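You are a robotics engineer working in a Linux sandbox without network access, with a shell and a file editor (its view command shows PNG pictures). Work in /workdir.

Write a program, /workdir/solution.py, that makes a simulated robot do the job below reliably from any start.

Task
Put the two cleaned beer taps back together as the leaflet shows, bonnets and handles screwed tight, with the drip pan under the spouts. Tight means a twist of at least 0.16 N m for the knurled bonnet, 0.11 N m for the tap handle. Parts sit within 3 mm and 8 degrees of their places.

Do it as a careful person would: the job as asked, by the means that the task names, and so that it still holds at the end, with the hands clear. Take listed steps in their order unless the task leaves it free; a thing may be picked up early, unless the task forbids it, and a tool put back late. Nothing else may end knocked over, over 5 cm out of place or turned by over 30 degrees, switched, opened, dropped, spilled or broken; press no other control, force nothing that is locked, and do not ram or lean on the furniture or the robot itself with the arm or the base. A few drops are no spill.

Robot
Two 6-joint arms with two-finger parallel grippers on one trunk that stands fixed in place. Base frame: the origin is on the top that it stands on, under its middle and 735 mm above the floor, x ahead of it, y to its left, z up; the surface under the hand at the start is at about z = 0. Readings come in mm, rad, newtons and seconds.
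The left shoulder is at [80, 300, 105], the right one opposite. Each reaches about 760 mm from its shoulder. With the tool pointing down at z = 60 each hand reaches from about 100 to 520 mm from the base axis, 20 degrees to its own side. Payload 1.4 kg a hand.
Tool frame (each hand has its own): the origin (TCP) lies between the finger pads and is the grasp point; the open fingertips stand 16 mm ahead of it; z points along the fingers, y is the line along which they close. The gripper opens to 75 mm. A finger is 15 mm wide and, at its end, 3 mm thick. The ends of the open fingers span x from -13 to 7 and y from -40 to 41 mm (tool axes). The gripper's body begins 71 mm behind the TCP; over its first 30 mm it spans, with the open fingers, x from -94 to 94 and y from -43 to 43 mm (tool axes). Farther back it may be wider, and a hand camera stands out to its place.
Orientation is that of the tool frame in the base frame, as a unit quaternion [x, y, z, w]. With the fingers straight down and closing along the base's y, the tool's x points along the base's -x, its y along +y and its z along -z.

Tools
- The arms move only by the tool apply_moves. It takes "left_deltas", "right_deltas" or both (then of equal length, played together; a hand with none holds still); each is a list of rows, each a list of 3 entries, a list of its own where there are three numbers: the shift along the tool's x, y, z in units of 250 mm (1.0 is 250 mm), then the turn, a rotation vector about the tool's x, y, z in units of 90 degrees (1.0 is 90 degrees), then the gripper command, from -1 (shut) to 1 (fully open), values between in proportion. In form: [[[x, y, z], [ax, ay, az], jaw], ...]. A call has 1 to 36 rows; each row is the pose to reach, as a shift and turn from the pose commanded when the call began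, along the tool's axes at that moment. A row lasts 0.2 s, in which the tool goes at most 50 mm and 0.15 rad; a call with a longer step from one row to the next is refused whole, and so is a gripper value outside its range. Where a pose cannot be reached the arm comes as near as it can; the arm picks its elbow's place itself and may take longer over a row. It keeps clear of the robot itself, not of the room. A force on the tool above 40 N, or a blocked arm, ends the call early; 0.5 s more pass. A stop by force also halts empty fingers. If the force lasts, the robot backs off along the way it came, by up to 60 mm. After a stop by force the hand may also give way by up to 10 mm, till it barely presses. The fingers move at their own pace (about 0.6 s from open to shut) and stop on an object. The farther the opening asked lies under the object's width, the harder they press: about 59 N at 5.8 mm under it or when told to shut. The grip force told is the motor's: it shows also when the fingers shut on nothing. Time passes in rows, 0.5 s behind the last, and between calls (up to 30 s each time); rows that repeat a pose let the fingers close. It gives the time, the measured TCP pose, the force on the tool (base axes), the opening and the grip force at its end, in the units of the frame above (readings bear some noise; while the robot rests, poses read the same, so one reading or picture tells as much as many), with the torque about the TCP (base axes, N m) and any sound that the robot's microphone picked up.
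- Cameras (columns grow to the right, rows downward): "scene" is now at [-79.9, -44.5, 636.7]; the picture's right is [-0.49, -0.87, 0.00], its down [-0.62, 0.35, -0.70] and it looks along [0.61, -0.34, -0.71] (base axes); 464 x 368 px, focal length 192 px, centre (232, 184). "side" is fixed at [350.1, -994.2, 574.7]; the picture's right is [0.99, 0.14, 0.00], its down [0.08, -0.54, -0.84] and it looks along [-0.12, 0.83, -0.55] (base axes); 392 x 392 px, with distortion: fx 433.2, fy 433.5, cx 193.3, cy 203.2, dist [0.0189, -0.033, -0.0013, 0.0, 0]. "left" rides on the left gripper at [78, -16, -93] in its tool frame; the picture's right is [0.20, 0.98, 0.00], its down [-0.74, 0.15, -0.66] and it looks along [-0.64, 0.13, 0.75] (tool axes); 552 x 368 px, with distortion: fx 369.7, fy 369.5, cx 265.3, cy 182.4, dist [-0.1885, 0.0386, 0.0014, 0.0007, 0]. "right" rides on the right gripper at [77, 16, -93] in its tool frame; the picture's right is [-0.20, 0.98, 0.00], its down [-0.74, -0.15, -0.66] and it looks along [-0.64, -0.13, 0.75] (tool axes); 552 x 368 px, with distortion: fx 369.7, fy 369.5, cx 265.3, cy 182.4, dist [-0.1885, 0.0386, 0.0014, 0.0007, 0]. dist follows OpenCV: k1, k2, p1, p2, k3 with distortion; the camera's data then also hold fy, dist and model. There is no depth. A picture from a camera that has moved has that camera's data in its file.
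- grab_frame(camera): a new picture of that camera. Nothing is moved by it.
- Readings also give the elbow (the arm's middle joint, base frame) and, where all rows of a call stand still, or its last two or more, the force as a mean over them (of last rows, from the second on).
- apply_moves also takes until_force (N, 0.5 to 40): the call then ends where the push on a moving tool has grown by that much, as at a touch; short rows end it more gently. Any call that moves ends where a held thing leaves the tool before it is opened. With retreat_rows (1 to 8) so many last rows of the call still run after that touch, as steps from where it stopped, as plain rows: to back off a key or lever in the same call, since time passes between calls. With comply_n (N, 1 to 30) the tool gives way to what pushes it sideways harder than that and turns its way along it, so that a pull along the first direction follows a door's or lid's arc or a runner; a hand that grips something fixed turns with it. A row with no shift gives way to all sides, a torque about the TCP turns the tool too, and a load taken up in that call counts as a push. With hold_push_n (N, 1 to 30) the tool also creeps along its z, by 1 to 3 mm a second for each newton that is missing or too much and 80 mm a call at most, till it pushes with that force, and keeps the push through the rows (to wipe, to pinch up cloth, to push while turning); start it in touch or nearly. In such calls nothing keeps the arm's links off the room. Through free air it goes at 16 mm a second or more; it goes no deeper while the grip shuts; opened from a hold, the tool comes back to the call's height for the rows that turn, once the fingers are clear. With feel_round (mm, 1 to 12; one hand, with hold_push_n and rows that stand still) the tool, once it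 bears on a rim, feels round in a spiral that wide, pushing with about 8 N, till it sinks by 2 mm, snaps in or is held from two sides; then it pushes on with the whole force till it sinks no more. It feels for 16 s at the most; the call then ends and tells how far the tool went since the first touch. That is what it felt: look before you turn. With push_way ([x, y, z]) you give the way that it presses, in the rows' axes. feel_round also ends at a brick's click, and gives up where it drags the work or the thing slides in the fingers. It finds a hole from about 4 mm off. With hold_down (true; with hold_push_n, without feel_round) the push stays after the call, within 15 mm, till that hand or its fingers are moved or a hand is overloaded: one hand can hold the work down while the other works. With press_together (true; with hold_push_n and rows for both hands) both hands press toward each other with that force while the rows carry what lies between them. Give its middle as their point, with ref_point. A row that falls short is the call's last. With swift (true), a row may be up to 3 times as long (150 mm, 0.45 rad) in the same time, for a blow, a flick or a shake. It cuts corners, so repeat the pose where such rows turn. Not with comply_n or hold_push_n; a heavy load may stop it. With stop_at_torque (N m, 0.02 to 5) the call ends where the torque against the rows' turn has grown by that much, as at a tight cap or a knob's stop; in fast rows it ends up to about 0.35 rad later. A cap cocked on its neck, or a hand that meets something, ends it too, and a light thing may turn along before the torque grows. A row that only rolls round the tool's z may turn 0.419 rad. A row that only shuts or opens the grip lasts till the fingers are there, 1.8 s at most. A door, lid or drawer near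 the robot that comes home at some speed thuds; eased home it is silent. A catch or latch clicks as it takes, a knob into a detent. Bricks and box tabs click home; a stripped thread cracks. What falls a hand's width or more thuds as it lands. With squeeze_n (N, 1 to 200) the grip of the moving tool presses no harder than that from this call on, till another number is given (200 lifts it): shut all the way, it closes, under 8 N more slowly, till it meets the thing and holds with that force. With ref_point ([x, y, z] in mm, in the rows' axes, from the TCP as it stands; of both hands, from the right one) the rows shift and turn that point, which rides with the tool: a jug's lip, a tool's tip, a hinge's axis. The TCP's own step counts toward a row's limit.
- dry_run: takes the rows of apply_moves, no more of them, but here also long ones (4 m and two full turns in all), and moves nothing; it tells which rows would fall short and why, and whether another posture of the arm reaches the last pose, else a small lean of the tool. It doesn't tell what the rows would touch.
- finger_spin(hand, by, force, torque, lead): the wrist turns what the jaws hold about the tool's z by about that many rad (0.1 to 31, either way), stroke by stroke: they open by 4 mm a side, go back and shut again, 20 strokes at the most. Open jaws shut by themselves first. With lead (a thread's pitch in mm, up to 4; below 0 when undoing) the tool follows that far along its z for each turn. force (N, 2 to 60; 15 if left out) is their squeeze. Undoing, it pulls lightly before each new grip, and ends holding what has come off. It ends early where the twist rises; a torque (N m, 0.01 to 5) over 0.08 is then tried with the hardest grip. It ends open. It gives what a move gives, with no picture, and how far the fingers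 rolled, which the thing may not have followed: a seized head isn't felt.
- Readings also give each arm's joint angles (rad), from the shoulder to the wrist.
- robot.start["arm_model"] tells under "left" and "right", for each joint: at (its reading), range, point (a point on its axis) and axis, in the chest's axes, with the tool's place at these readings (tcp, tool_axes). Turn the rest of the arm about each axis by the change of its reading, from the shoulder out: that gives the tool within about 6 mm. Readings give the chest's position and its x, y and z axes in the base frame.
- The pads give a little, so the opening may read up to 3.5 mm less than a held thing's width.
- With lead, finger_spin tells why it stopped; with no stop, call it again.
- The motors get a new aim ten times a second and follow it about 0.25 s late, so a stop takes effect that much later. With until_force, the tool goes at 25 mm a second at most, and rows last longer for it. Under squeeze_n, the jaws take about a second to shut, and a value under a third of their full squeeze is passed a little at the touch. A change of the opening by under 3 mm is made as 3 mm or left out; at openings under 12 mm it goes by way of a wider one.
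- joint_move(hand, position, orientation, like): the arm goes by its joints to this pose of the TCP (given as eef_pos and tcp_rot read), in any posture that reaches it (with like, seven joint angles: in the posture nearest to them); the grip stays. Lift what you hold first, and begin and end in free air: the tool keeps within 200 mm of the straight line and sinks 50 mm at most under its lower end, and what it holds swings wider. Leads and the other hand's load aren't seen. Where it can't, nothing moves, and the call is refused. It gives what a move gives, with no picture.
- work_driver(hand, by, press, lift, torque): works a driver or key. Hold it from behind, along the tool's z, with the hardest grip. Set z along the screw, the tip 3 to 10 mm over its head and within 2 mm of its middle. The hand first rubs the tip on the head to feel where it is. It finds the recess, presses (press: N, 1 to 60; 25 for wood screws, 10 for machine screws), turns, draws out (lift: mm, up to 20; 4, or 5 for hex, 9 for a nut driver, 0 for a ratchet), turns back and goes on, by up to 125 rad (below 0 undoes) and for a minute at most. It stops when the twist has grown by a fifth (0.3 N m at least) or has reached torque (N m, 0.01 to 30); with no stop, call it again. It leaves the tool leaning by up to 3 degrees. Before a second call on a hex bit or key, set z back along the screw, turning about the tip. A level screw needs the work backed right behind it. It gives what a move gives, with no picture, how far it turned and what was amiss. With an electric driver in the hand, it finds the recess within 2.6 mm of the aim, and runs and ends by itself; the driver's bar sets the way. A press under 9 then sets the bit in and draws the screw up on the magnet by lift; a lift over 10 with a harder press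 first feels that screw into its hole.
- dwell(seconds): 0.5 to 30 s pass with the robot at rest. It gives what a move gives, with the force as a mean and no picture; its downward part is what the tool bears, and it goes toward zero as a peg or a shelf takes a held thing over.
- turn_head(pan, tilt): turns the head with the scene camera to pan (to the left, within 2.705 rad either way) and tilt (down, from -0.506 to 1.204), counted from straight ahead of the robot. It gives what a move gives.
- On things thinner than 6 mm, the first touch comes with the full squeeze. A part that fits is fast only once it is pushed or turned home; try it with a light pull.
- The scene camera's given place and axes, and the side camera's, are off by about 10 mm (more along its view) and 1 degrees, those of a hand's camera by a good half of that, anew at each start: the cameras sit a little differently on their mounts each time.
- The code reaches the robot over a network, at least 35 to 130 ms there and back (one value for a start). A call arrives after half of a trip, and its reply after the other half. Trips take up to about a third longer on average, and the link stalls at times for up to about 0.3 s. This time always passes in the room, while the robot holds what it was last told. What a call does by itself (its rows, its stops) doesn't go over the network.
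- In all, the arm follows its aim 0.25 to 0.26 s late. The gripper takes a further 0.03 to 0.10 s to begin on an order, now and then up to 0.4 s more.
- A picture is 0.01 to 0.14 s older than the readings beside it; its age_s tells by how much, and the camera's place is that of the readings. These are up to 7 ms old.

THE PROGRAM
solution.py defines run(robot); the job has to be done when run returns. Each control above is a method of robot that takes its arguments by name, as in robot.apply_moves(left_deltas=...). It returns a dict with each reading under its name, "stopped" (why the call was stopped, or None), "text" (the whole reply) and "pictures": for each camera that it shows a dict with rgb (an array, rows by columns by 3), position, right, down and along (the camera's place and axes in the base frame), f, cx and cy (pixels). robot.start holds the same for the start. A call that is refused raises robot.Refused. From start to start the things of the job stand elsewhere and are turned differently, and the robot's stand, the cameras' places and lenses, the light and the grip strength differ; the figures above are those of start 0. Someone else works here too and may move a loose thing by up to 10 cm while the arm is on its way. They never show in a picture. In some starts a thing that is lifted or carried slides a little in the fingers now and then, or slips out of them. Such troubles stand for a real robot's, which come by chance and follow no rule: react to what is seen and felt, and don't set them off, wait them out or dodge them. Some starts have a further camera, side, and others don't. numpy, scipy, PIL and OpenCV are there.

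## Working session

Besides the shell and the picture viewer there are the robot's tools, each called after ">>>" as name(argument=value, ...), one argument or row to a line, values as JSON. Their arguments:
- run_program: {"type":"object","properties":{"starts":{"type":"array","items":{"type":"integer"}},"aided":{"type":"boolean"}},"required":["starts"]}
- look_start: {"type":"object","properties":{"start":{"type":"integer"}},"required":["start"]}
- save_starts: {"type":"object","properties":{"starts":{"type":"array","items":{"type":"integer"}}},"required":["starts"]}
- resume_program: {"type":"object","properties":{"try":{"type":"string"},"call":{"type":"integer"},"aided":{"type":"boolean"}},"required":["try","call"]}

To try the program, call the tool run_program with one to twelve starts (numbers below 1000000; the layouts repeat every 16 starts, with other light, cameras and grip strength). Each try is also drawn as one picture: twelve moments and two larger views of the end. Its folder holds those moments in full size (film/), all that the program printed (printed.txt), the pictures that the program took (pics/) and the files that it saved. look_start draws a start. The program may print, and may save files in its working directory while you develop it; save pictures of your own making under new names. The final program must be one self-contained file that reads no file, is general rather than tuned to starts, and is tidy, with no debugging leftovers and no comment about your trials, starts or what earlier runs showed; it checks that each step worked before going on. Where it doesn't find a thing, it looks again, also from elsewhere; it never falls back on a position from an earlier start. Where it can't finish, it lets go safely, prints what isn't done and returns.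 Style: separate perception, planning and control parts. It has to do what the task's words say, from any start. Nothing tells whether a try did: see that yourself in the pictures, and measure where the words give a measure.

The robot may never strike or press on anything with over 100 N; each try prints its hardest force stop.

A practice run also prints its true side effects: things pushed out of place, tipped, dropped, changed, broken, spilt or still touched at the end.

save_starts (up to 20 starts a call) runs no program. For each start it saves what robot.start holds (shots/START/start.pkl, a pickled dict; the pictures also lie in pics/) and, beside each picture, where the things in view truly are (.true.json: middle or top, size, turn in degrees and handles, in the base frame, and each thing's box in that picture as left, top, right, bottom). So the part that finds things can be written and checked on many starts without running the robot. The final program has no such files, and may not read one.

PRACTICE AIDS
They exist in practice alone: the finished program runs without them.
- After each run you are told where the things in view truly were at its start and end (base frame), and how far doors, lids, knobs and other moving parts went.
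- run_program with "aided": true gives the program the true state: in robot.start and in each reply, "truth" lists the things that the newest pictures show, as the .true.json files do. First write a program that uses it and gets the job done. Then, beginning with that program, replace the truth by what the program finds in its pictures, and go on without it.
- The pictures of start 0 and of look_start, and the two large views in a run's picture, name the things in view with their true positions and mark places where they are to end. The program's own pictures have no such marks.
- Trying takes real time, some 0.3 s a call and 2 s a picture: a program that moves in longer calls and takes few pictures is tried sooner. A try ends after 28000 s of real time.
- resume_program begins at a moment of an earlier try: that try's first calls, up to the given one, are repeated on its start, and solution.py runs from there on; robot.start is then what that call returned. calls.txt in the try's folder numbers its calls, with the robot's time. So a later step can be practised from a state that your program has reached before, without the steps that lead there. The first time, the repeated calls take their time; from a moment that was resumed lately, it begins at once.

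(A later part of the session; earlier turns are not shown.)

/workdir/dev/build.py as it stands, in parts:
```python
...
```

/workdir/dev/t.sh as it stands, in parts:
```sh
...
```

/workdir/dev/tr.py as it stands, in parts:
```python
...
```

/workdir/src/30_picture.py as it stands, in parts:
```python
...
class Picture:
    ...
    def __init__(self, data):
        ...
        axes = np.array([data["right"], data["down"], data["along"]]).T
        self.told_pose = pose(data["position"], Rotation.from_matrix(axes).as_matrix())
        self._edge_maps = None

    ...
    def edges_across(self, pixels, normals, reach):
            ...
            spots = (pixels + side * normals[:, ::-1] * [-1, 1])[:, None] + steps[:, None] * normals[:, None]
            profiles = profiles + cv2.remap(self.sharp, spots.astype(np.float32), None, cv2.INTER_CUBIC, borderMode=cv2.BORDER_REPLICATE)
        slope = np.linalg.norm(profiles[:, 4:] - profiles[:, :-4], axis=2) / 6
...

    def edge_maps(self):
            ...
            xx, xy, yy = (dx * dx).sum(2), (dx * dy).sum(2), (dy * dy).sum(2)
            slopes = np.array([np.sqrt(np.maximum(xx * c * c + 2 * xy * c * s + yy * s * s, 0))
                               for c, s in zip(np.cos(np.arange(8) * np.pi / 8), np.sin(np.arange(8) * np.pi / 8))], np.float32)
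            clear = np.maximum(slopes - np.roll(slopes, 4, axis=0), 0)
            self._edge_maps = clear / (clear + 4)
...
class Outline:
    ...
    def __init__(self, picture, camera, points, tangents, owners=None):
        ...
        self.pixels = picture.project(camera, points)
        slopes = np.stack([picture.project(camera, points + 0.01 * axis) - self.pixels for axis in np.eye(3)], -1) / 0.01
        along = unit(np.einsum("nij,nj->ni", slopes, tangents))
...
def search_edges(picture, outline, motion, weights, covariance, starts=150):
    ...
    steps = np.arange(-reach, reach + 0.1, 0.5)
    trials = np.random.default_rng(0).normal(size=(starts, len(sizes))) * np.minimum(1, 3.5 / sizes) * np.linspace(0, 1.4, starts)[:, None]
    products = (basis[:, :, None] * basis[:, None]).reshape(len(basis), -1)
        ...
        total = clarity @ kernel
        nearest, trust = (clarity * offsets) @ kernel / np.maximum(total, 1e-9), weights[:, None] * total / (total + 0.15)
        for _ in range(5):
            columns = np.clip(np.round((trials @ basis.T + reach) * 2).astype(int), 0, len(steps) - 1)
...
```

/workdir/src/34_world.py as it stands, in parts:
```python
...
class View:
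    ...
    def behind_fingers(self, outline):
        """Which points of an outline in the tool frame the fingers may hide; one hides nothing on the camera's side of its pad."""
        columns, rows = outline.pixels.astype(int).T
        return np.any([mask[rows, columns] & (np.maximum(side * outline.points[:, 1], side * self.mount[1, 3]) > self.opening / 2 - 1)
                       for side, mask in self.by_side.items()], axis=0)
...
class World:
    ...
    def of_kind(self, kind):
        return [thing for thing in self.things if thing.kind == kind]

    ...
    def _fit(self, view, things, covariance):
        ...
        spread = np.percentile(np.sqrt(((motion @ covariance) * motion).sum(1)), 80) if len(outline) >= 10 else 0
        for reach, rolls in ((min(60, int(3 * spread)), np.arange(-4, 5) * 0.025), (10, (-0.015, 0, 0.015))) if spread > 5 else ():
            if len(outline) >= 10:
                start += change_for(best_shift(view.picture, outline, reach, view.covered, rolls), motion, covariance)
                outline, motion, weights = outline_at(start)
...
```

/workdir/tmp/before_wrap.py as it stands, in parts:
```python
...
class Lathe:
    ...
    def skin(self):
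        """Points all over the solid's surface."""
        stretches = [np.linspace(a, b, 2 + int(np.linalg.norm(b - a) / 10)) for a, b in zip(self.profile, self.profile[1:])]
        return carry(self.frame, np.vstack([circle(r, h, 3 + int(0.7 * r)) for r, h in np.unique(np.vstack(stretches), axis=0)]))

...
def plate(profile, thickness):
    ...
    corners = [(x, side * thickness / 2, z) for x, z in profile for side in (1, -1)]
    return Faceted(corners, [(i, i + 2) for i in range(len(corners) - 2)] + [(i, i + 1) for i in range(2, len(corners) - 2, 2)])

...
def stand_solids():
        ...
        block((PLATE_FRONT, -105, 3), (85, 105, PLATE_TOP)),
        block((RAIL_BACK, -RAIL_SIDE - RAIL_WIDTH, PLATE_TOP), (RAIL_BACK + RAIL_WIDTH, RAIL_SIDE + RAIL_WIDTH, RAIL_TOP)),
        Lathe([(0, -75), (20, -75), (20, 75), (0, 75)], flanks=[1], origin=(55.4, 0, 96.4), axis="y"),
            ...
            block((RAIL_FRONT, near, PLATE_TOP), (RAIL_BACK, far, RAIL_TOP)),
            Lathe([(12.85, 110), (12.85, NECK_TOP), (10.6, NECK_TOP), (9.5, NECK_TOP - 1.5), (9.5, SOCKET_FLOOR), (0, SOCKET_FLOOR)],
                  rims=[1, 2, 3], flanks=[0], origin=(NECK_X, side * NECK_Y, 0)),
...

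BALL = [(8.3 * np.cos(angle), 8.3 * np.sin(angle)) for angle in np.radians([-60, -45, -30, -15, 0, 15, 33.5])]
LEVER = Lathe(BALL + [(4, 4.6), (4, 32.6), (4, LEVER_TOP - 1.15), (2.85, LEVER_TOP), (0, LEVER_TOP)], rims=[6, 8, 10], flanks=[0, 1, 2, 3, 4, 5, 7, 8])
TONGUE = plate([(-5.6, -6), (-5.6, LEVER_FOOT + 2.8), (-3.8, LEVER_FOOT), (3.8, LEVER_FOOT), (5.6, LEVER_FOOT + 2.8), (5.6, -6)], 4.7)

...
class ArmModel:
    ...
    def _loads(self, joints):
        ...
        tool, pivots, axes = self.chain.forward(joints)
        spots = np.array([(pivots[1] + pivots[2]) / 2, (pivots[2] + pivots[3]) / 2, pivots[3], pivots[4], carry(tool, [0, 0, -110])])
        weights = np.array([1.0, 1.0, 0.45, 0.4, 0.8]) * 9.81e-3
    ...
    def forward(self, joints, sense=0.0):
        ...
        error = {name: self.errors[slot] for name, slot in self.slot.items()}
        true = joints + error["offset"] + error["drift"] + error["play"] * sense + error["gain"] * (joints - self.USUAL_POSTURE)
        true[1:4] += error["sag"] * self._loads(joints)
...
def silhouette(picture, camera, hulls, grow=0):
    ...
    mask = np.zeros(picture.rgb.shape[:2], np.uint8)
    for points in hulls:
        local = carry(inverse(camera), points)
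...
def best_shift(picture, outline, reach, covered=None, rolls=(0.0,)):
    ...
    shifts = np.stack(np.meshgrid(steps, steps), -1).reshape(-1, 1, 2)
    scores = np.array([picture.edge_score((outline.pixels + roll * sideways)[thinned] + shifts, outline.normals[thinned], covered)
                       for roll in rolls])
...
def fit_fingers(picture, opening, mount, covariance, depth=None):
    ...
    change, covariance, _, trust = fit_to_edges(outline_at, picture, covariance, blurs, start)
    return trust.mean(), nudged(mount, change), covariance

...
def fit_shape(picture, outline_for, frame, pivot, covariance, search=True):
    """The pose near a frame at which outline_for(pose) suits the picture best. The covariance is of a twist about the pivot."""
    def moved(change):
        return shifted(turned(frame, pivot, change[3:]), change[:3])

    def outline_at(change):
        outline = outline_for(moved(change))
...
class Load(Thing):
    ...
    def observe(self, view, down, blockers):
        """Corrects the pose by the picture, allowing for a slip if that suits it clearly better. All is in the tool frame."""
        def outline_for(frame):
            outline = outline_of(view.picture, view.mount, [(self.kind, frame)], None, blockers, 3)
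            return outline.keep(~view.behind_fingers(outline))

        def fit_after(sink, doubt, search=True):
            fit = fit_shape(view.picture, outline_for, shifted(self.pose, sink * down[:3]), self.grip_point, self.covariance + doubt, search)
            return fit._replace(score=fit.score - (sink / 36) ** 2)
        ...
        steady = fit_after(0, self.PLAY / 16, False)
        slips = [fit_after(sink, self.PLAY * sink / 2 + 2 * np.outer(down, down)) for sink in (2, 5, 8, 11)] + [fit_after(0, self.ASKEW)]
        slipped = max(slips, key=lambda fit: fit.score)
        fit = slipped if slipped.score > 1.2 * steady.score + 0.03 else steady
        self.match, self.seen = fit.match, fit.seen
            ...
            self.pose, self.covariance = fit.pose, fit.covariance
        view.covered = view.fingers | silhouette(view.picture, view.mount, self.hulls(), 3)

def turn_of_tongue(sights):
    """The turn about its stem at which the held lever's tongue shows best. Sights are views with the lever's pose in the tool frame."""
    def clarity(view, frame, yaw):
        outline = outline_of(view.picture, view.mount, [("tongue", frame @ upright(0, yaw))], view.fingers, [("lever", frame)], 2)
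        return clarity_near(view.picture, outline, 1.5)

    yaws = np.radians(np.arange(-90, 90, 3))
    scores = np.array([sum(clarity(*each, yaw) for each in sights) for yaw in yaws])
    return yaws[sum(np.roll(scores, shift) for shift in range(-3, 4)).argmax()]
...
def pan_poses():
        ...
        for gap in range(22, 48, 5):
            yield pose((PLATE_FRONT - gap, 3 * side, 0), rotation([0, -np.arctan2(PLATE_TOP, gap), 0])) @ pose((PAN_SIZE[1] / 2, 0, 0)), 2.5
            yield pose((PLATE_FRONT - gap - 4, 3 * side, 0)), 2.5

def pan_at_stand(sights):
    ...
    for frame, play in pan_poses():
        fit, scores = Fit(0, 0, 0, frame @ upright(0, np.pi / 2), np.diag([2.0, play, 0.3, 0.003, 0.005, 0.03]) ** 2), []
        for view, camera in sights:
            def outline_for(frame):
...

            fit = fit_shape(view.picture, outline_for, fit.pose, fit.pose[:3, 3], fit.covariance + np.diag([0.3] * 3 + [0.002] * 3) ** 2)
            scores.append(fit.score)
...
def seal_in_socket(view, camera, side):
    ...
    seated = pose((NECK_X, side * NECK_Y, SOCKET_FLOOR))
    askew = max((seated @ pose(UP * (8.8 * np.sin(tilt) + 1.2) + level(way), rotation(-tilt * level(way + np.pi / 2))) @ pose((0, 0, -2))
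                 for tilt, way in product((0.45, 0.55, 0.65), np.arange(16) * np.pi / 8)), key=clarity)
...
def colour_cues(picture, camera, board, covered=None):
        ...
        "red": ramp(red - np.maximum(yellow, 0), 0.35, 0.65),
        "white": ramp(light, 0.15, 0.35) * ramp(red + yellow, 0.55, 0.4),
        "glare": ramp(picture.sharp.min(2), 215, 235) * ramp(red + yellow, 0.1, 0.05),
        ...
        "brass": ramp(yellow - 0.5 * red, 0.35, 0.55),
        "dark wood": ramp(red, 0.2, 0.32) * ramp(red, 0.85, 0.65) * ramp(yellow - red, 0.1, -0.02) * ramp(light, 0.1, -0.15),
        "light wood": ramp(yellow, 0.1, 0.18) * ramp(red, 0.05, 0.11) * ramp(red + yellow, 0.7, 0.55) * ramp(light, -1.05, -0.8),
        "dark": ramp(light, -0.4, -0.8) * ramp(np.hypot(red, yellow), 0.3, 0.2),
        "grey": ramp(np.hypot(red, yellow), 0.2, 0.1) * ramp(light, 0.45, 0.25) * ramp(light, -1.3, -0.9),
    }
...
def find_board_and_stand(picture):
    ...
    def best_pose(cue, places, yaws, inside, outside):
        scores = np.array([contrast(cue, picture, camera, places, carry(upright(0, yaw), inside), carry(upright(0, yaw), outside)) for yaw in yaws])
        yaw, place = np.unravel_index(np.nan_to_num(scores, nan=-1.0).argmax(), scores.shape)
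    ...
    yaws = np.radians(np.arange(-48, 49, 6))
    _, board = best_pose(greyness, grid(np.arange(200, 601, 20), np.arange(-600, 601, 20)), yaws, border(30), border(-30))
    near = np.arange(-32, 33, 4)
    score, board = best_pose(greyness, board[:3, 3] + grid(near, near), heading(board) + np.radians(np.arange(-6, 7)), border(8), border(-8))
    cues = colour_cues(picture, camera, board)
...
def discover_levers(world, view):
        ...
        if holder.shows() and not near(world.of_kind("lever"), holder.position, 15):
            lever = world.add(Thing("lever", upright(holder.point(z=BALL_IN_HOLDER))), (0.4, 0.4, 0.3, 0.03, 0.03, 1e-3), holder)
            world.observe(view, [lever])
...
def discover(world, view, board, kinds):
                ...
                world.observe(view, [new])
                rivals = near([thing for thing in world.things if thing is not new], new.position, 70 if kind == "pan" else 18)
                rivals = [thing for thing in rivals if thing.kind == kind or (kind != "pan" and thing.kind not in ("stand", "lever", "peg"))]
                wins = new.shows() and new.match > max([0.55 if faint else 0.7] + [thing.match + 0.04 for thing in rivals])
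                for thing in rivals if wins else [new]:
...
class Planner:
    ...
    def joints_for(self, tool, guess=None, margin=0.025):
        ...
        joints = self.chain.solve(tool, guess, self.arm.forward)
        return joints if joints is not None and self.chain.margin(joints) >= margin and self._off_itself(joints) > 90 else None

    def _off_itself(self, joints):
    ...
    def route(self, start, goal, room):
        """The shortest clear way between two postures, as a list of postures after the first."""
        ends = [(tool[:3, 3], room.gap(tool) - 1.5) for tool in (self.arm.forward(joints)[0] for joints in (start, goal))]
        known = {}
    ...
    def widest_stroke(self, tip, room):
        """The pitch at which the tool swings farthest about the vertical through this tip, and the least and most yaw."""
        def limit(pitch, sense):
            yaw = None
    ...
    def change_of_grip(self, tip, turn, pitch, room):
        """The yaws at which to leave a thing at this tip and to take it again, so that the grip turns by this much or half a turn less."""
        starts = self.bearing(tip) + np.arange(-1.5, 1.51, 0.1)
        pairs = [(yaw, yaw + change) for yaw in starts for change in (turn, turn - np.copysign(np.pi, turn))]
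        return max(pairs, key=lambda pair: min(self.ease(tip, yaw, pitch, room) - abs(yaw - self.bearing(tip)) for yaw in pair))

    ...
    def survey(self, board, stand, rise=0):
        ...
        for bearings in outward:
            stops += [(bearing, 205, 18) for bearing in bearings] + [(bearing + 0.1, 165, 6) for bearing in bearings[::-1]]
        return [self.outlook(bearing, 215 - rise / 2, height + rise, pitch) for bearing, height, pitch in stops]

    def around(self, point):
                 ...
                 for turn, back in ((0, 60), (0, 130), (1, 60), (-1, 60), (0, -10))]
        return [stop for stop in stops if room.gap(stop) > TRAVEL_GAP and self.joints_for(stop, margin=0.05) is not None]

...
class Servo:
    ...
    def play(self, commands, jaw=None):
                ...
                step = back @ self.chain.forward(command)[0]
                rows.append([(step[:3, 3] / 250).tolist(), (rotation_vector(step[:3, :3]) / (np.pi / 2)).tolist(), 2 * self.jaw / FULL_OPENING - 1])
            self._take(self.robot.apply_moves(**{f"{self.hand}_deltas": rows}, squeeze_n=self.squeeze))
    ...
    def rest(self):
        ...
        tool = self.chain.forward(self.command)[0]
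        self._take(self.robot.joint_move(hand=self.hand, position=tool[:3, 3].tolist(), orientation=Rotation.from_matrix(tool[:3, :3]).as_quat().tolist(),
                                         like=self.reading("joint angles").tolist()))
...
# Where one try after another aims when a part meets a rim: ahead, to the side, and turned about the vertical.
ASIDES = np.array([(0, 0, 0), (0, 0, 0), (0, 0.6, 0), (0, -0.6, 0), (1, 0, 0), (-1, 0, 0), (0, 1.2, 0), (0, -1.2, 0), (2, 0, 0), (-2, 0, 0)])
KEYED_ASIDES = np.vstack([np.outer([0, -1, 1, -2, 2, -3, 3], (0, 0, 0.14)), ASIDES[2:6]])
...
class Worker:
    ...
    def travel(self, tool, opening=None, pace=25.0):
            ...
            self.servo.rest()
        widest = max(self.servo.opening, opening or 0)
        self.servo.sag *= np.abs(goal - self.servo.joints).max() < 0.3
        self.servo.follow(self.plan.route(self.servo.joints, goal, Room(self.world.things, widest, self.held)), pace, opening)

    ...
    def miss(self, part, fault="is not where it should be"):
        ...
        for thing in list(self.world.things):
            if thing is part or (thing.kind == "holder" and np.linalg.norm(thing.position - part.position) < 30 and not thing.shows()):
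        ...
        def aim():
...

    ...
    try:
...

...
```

```bash
cd /workdir && export PYTHONPATH=$PYTHONPATH:dev && cat > dev/wrap.py <<'E'
def brk(path,n,*marks,paren=None,hang=False):
    L=open(path).read().split('\n'); line=L[n-1]
    if paren: i=line.index(paren)+len(paren); line=line[:i]+'('+line[i:]+')'
    out=[]; stack=[]; base=len(line)-len(line.lstrip())
    for m in marks:
        assert line.count(m)==1,(path,n,m,line.count(m)); i=line.index(m); head=line[:i]; q=False
        for k,c in enumerate(head):
            if c=='"': q=not q
            if q: continue
            if c in '([{': stack.append(k+1)
            if c in ')]}': stack.pop()
        out.append(head.rstrip()); line=' '*(base+4 if hang else stack[-1] if stack else base)+line[i:]
    L[n-1:n]=out+[line]; open(path,'w').write('\n'.join(L))
E
python - <<'E'
from wrap import brk
from ed import edit
J=[('10_shapes',64,'for a, b in zip'),('10_shapes',65,'for r, h in np'),('10_shapes',111,'+ [(i, i + 1)'),('10_shapes',128,'(RAIL_BACK + RAIL_WIDTH'),
('10_shapes',136,'(9.5, SOCKET_FLOOR)'),('10_shapes',139,'origin='),('10_shapes',145,'rims='),('10_shapes',146,'(3.8, LEVER_FOOT)'),('10_shapes',159,'rims='),
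('20_arm',20,'Rotation.from'),('20_arm',83,'pivots[3], pivots[4]'),('20_arm',91,'+ error["gain"]',dict(paren='true = ')),
('30_picture',44,'borderMode'),('30_picture',80,'for axis in'),('30_picture',152,'* np.linspace(0, 1.4',dict(paren='trials = ')),
('32_fingers',46,'outline.normals[thinned]'),('34_world',38,'& (np.maximum'),
('35_judge',25,'trust.mean()'),('35_judge',50,'self.covariance + doubt'),('35_judge',67,'view.fingers'),('35_judge',115,'fit.covariance +'),('35_judge',141,'@ pose((0, 0, -2))'),
('36_search',45,'* ramp(yellow - red',dict()),('36_search',46,'* ramp(red + yellow',dict()),('36_search',63,'for points in'),('36_search',78,'carry(upright(0, yaw), inside)'),('36_search',83,'yaws, border(30)'),('36_search',85,'heading(board)'),
('36_search',135,'np.radians('),('36_search',159,'(0.4, 0.4, 0.3'),('36_search',189,'new.position'),('36_search',190,'if thing.kind == kind'),('36_search',191,'+ [thing.match'),
('40_plan',109,'for tool in ('),('40_plan',182,'for yaw in pair'),('40_plan',202,'if room.gap(stop)'),
('50_servo',55,'(rotation_vector','2 * self.jaw'),('50_servo',67,'orientation='),
('60_work',20,'(0, 1.2, 0)'),('60_work',263,'and not thing.shows()'),
('70_steps',46,'rotation([0'),('70_steps',47,'for yaw in'),('70_steps',169,'(0.3, 0.3'),('70_steps',210,'worker.plan.bearing'),('70_steps',258,'for turn in'),('70_steps',310,'if thing is not'),('80_job',18,'partial(put_on_tap')]
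for j in sorted(J,key=lambda j:(j[0],-j[1])):
    kw=j[-1] if isinstance(j[-1],dict) else {}
    brk(f'src/{j[0]}.py',j[1],*[m for m in j[2:] if isinstance(m,str)],**kw)
edit('src/30_picture.py',('''            slopes = np.array([np.sqrt(np.maximum(xx * c * c + 2 * xy * c * s + yy * s * s, 0))
                               for c, s in zip(np.cos(np.arange(8) * np.pi / 8), np.sin(np.arange(8) * np.pi / 8))], np.float32)
''','''            angles = np.arange(8) * np.pi / 8
            slopes = np.array([np.sqrt(np.maximum(xx * c * c + 2 * xy * c * s + yy * s * s, 0))
                               for c, s in zip(np.cos(angles), np.sin(angles))], np.float32)
'''),('''        nearest, trust = (clarity * offsets) @ kernel / np.maximum(total, 1e-9), weights[:, None] * total / (total + 0.15)
''','''        nearest = (clarity * offsets) @ kernel / np.maximum(total, 1e-9)
        trust = weights[:, None] * total / (total + 0.15)
'''))
edit('src/34_world.py',('''        """Which points of an outline in the tool frame the fingers may hide; one hides nothing on the camera's side of its pad."""
''','''        """Which points of an outline in the tool frame the fingers may hide.

        A finger hides nothing that lies on the camera's side of its pad.
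        """
'''),('''        for reach, rolls in ((min(60, int(3 * spread)), np.arange(-4, 5) * 0.025), (10, (-0.015, 0, 0.015))) if spread > 5 else ():
            if len(outline) >= 10:
''','''        for reach, rolls in ((min(60, int(3 * spread)), np.arange(-4, 5) * 0.025), (10, (-0.015, 0, 0.015))):
            if spread > 5 and len(outline) >= 10:
'''))
edit('src/35_judge.py',('''    """The pose near a frame at which outline_for(pose) suits the picture best. The covariance is of a twist about the pivot."""
''','''    """The pose near a frame at which outline_for(pose) suits the picture best.

    The covariance is that of a twist about the pivot.
    """
'''),('''        """Corrects the pose by the picture, allowing for a slip if that suits it clearly better. All is in the tool frame."""
''','''        """Corrects the pose by the picture, allowing for a slip if that suits it clearly better.

        The way down and the blockers are given in the tool frame.
        """
'''),('''        slips = [fit_after(sink, self.PLAY * sink / 2 + 2 * np.outer(down, down)) for sink in (2, 5, 8, 11)] + [fit_after(0, self.ASKEW)]
        slipped = max(slips, key=lambda fit: fit.score)
''','''        sunk = [fit_after(sink, self.PLAY * sink / 2 + 2 * np.outer(down, down)) for sink in (2, 5, 8, 11)]
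        slipped = max(sunk + [fit_after(0, self.ASKEW)], key=lambda fit: fit.score)
'''),('''    """The turn about its stem at which the held lever's tongue shows best. Sights are views with the lever's pose in the tool frame."""
''','''    """The turn about its stem at which the held lever's tongue shows best.

    Sights are views with the lever's pose in the tool frame.
    """
'''),('''            yield pose((PLATE_FRONT - gap, 3 * side, 0), rotation([0, -np.arctan2(PLATE_TOP, gap), 0])) @ pose((PAN_SIZE[1] / 2, 0, 0)), 2.5
''','''            foot = pose((PLATE_FRONT - gap, 3 * side, 0), rotation([0, -np.arctan2(PLATE_TOP, gap), 0]))
            yield foot @ pose((PAN_SIZE[1] / 2, 0, 0)), 2.5
'''),('''        fit, scores = Fit(0, 0, 0, frame @ upright(0, np.pi / 2), np.diag([2.0, play, 0.3, 0.003, 0.005, 0.03]) ** 2), []
''','''        fit = Fit(0, 0, 0, frame @ upright(0, np.pi / 2), np.diag([2.0, play, 0.3, 0.003, 0.005, 0.03]) ** 2)
        scores = []
'''))
edit('src/36_search.py',('''        "dark wood": ramp(red, 0.2, 0.32) * ramp(red, 0.85, 0.65)
        * ramp(yellow - red, 0.1, -0.02) * ramp(light, 0.1, -0.15),
''','''        "dark wood": (ramp(red, 0.2, 0.32) * ramp(red, 0.85, 0.65)
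                      * ramp(yellow - red, 0.1, -0.02) * ramp(light, 0.1, -0.15)),
'''),('''        "light wood": ramp(yellow, 0.1, 0.18) * ramp(red, 0.05, 0.11)
        * ramp(red + yellow, 0.7, 0.55) * ramp(light, -1.05, -0.8),
''','''        "light wood": (ramp(yellow, 0.1, 0.18) * ramp(red, 0.05, 0.11)
                       * ramp(red + yellow, 0.7, 0.55) * ramp(light, -1.05, -0.8)),
'''))
edit('src/40_plan.py',('''        return joints if joints is not None and self.chain.margin(joints) >= margin and self._off_itself(joints) > 90 else None
''','''        if joints is None or self.chain.margin(joints) < margin or self._off_itself(joints) <= 90:
            return None
        return joints
'''),('''        """The pitch at which the tool swings farthest about the vertical through this tip, and the least and most yaw."""
''','''        """The pitch with the widest swing about the vertical through this tip, and the least and most yaw."""
'''),('''        """The yaws at which to leave a thing at this tip and to take it again, so that the grip turns by this much or half a turn less."""
''','''        """The yaws at which to leave a thing at this tip and to take it again.

        Between them the grip turns by this much, or by half a turn less.
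        """
'''),('''            stops += [(bearing, 205, 18) for bearing in bearings] + [(bearing + 0.1, 165, 6) for bearing in bearings[::-1]]
''','''            stops += [(bearing, 205, 18) for bearing in bearings]
            stops += [(bearing + 0.1, 165, 6) for bearing in bearings[::-1]]
'''))
edit('src/60_work.py',('''        widest = max(self.servo.opening, opening or 0)
''','''        room = Room(self.world.things, max(self.servo.opening, opening or 0), self.held)
'''),('''goal, Room(self.world.things, widest, self.held)), pace''','''goal, room), pace'''),
('''        """Sinks a spot of the load by this depth past the pose place(), trying again a little aside while it meets a rim."""
''','''        """Sinks a spot of the load by this depth past place(), trying again a little aside while it meets a rim."""
'''))
edit('src/70_steps.py',('''# The thread's lead, the part's height when it is home, the least twist in N m, and the turn in rad that is more than enough.
''','''# The thread's lead, the part's height when it is home, the least twist in N m, and a turn that is more than enough.
'''),('''    """Takes the pan across its middle. If it lies too near the stand for a finger, it is first drawn away by its rim."""
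''','''    """Takes the pan across its middle. If it is too near the stand for a finger, it is first drawn off by its rim."""
'''),('''    """Takes a round part, leaning the tool as it must to hold the part at the highest level. Returns the tool's pose there."""
''','''    """Takes a round part, leaning the tool as it must to hold the part at the highest level.

    Returns the tool's pose there.
    """
'''),('''    """Brings a part to a tap and lets it go. One that leaves the fingers early, right over the tap, may have landed well all the same."""
''','''    """Brings a part to a tap and lets it go.

    One that leaves the fingers early, right over the tap, may have landed well all the same.
    """
'''),('''    """Makes sure that the seal lies on the floor of the socket; one that hangs askew is poked down with the shut fingers."""
''','''    """Makes sure that the seal lies on the socket's floor; one that hangs askew is poked down with the shut fingers."""
'''))
E
python dev/build.py tmp/clean.py; awk 'length>120 {print FILENAME":"FNR":"$0}' src/*.py; python - <<'E'
import ast,difflib
def norm(p):
    t=ast.parse(open(p).read())
    for n in ast.walk(t):
        if isinstance(n,(ast.FunctionDef,ast.ClassDef,ast.Module)) and ast.get_docstring(n): n.body=n.body[1:] or [ast.Pass()]
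    return ast.unparse(t).split('\n')
print('\n'.join(l for l in difflib.unified_diff(norm('/workdir/tmp/before_wrap.py'),norm('/workdir/tmp/clean.py'),n=0,lineterm='') if l[0] in '+-'))
E
```

```text
--- 
+++ 
-            slopes = np.array([np.sqrt(np.maximum(xx * c * c + 2 * xy * c * s + yy * s * s, 0)) for c, s in zip(np.cos(np.arange(8) * np.pi / 8), np.sin(np.arange(8) * np.pi / 8))], np.float32)
+            angles = np.arange(8) * np.pi / 8
+            slopes = np.array([np.sqrt(np.maximum(xx * c * c + 2 * xy * c * s + yy * s * s, 0)) for c, s in zip(np.cos(angles), np.sin(angles))], np.float32)
-        nearest, trust = (clarity * offsets @ kernel / np.maximum(total, 1e-09), weights[:, None] * total / (total + 0.15))
+        nearest = clarity * offsets @ kernel / np.maximum(total, 1e-09)
+        trust = weights[:, None] * total / (total + 0.15)
-        for reach, rolls in ((min(60, int(3 * spread)), np.arange(-4, 5) * 0.025), (10, (-0.015, 0, 0.015))) if spread > 5 else ():
-            if len(outline) >= 10:
+        for reach, rolls in ((min(60, int(3 * spread)), np.arange(-4, 5) * 0.025), (10, (-0.015, 0, 0.015))):
+            if spread > 5 and len(outline) >= 10:
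-        slips = [fit_after(sink, self.PLAY * sink / 2 + 2 * np.outer(down, down)) for sink in (2, 5, 8, 11)] + [fit_after(0, self.ASKEW)]
-        slipped = max(slips, key=lambda fit: fit.score)
+        sunk = [fit_after(sink, self.PLAY * sink / 2 + 2 * np.outer(down, down)) for sink in (2, 5, 8, 11)]
+        slipped = max(sunk + [fit_after(0, self.ASKEW)], key=lambda fit: fit.score)
-            yield (pose((PLATE_FRONT - gap, 3 * side, 0), rotation([0, -np.arctan2(PLATE_TOP, gap), 0])) @ pose((PAN_SIZE[1] / 2, 0, 0)), 2.5)
+            foot = pose((PLATE_FRONT - gap, 3 * side, 0), rotation([0, -np.arctan2(PLATE_TOP, gap), 0]))
+            yield (foot @ pose((PAN_SIZE[1] / 2, 0, 0)), 2.5)
-        fit, scores = (Fit(0, 0, 0, frame @ upright(0, np.pi / 2), np.diag([2.0, play, 0.3, 0.003, 0.005, 0.03]) ** 2), [])
+        fit = Fit(0, 0, 0, frame @ upright(0, np.pi / 2), np.diag([2.0, play, 0.3, 0.003, 0.005, 0.03]) ** 2)
+        scores = []
-        return joints if joints is not None and self.chain.margin(joints) >= margin and (self._off_itself(joints) > 90) else None
+        if joints is None or self.chain.margin(joints) < margin or self._off_itself(joints) <= 90:
+            return None
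+        return joints
-            stops += [(bearing, 205, 18) for bearing in bearings] + [(bearing + 0.1, 165, 6) for bearing in bearings[::-1]]
+            stops += [(bearing, 205, 18) for bearing in bearings]
+            stops += [(bearing + 0.1, 165, 6) for bearing in bearings[::-1]]
-        widest = max(self.servo.opening, opening or 0)
+        room = Room(self.world.things, max(self.servo.opening, opening or 0), self.held)
-        self.servo.follow(self.plan.route(self.servo.joints, goal, Room(self.world.things, widest, self.held)), pace, opening)
+        self.servo.follow(self.plan.route(self.servo.joints, goal, room), pace, opening)
```

```bash
cd /workdir && export PYTHONPATH=$PYTHONPATH:dev && sed -n 36,46p runs/034_start67/calls.txt | cut -c1-150; cat > dev/e11.py <<'E'

def main(robot):
    w=restore('034_start67','pan'); sync(w); go_on(w,'pan','pan')
E
python dev/build.py solution.py dev/harness.py dev/e11.py; python -c "import ast;ast.parse(open('solution.py').read())"
```

```text
36 60.3 s apply_moves
37 60.4 s grab_frame
38 62.1 s apply_moves
39 62.2 s grab_frame
40 64.1 s apply_moves
41 66.4 s apply_moves
42 69.5 s apply_moves
43 69.6 s grab_frame
44 71.8 s apply_moves
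45 74.0 s apply_moves
46 75.0 s apply_moves
```

>>> resume_program(
  try="034_start67",
  call=38,
  aided=true,
)

```text
start 67: the program ran to its end; ended at 219 s after 65 calls; force stops 0; side effects: none; picture: runs/035_start67/film.png
truly, at the start (base frame, mm): tap lever middle [355.0, -100.0, 42.0], turned -90.0 degrees; bearing ring middle [280.0, -35.0, 20.0], turned -90.0 degrees; tap seal middle [280.0, -420.0, 19.0], turned -90.0 degrees; tap lever middle [355.0, -420.0, 42.0], turned 0.0 degrees; bearing ring middle [280.0, -485.0, 20.0], turned -90.0 degrees; drip pan middle [350.0, -570.0, 18.0], turned 0.0 degrees; knurled bonnet middle [360.0, -20.0, 19.0], turned -90.0 degrees; tap handle middle [440.0, -60.0, 53.0], turned -90.0 degrees; knurled bonnet middle [360.0, -500.0, 19.0], turned -90.0 degrees; tap handle middle [440.0, -460.0, 53.0], turned -90.0 degrees; wash basket middle [355.0, 302.0, 50.0], turned 0.0 degrees; tap board middle [350.0, -260.0, 13.0], turned -90.0 degrees; tap stand middle [380.0, -260.0, 77.0], turned -90.0 degrees; small wooden bin middle [425.0, -790.0, 38.0], turned -90.0 degrees; tap leaflet middle [656.0, -23.0, 133.0], turned -89.0 degrees
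truly, at the end (base frame, mm): tap seal middle [280.0, -100.0, 19.0], turned -90.0 degrees; tap lever middle [355.0, -100.0, 42.0], turned -90.0 degrees; bearing ring middle [280.0, -35.0, 20.0], turned -90.0 degrees; tap seal middle [280.0, -420.0, 19.0], turned -90.0 degrees; tap lever middle [355.0, -420.0, 42.0], turned 0.0 degrees; bearing ring middle [280.0, -485.0, 20.0], turned -90.0 degrees; drip pan middle [331.0, -260.0, 32.0], turned 90.0 degrees; knurled bonnet middle [360.0, -20.0, 19.0], turned -90.0 degrees; tap handle middle [440.0, -60.0, 53.0], turned -90.0 degrees; knurled bonnet middle [360.0, -500.0, 19.0], turned -90.0 degrees; tap handle middle [440.0, -460.0, 53.0], turned -90.0 degrees; wash basket middle [355.0, 302.0, 50.0], turned 0.0 degrees; tap board middle [350.0, -260.0, 13.0], turned -90.0 degrees; tap stand middle [380.0, -260.0, 77.0], turned -90.0 degrees; tap leaflet middle [656.0, -23.0, 133.0], turned -89.0 degrees
real 188 cpu 20 calls 65
```

```bash
cd /workdir && export PYTHONPATH=$PYTHONPATH:dev && W=170 dev/t.sh 035_start67 0 70 'look|TROUBLE|DONE|fit|grip'
python dev/build.py solution.py; python dev/unused.py solution.py; wc solution.py
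```

```text
[3|64] look [344. -572.2 89.4] corr [1.2 -1.7 -0.2 0.2 -6.9 1.9] pa41
[3|64] TROUBLE the pan is not where it should be <- lay_pan bring_pan take_pan take miss
[4|67] grip (75,) 74.7 0.0
[7|72] look [295.5 -526.2 136.2] corr [-0.9 0.2 -0.5 2.4 3.5 0.7]
[9|76] look [402.4 -577.4 91.4] corr [0.4 0.7 -0.2 0.9 0.3 -0.3] pa74
[11|78] look [402.5 -575. 36.2] corr [-0.6 0.9 -1.5 4.7 3.1 2.5] pa69
[13|81] look [403.8 -577.4 16.2] corr [-0.5 -0.8 -1.1 18.6 2.6 0.1] pa77
[19|98] grip (0, 25) 49.7 22.0
[20|98] look [407.6 -578.7 25.7] corr [0.5 -0.1 0.6 -0.8 -3.1 -0.3] held [0.6 -0.3 25.3] [-4.6 0.4 -57.1] 0.68 144
[22|100] look [407.1 -578.5 54.2] corr [0.2 0.2 0.1 -3.4 -3.8 0.9] held [0.7 -0.3 25.5] [-4.8 0.7 -57.1] 0.72 146
[25|113] look [235.7 -263.3 59.2] corr [-1.9 -1.6 -3.4 -10.7 5.3 -10.9] st70 held [0.6 -0.4 25.6] [-5.1 0.9 -57.1] 0.61 145
[29|123] look [272.7 -258. 51.1] corr [-0.5 0.6 -0. -0.1 -1.6 -0.5] st71 held [0.5 -0.5 25.7] [-5.2 1.1 -57. ] 0.64 146
[31|129] look [288.7 -262.3 47.7] corr [0.1 0.1 -0.1 -1.2 -1.1 -0.6] st66 held [0.5 -0.5 26. ] [-5.1 1.2 -57.1] 0.61 149
[34|137] grip (68,) 67.7 0.3
[37|145] look [255.1 -279. 99.5] corr [0.6 -1.3 -0.1 -7.3 -7.6 -0.8] st75 pa81
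[39|147] look [254.2 -238.9 99.4] corr [-0.2 0.2 -0. 2.4 -0. -2.6] st72 pa77
[39|147] pan fit [-73.6 -10. 16.9] 0.72 [('pan', [306, -269, 36], 89, 3, [23, 49])]
[41|155] look [267.5 -355.9 70.3] corr [1.1 -0.8 0.2 -4.6 -3. 0.1] st73
[50|179] look [256. -278.5 99.5] corr [-0.1 -0.5 -0.1 -0.7 0.9 -5.5] st72 pa71
[52|181] look [255.3 -238. 99.1] corr [-0.2 0.4 -0.1 0.8 0.5 2.2] st72 pa61
[52|181] pan fit [-73.7 0.7 12.8] 0.72 [('pan', [306, -260, 32], 88, 0, [23, 41])]
[54|189] look [240.2 -258.3 64.8] corr [0.3 -0.2 0.4 0.3 -0.9 -2.9] st68 pa85
[63|217] look [255.2 -277.9 99.1] corr [-0.1 -0. -0.1 -1.3 0.5 2.1] st62 pa52
[65|218] look [255.1 -238.3 99.3] corr [-0.4 0.2 -0. 0.7 0.7 0.9] st62 pa57
[65|218] pan fit [-49.2 -0.1 12.8] 0.66 [('pan', [331, -260, 32], 90, 0, [23, 41])]
[65|218] DONE pan pan [-49.2 -0.1 12.8] [90.2 0.2 0. ] 0.57 [('pan', [331, -260, 32], 90, 0, [23, 41])]
unused run
unused arg edges eye
Counter({110: 73, 120: 4})
  2357  12963 112631 solution.py
```

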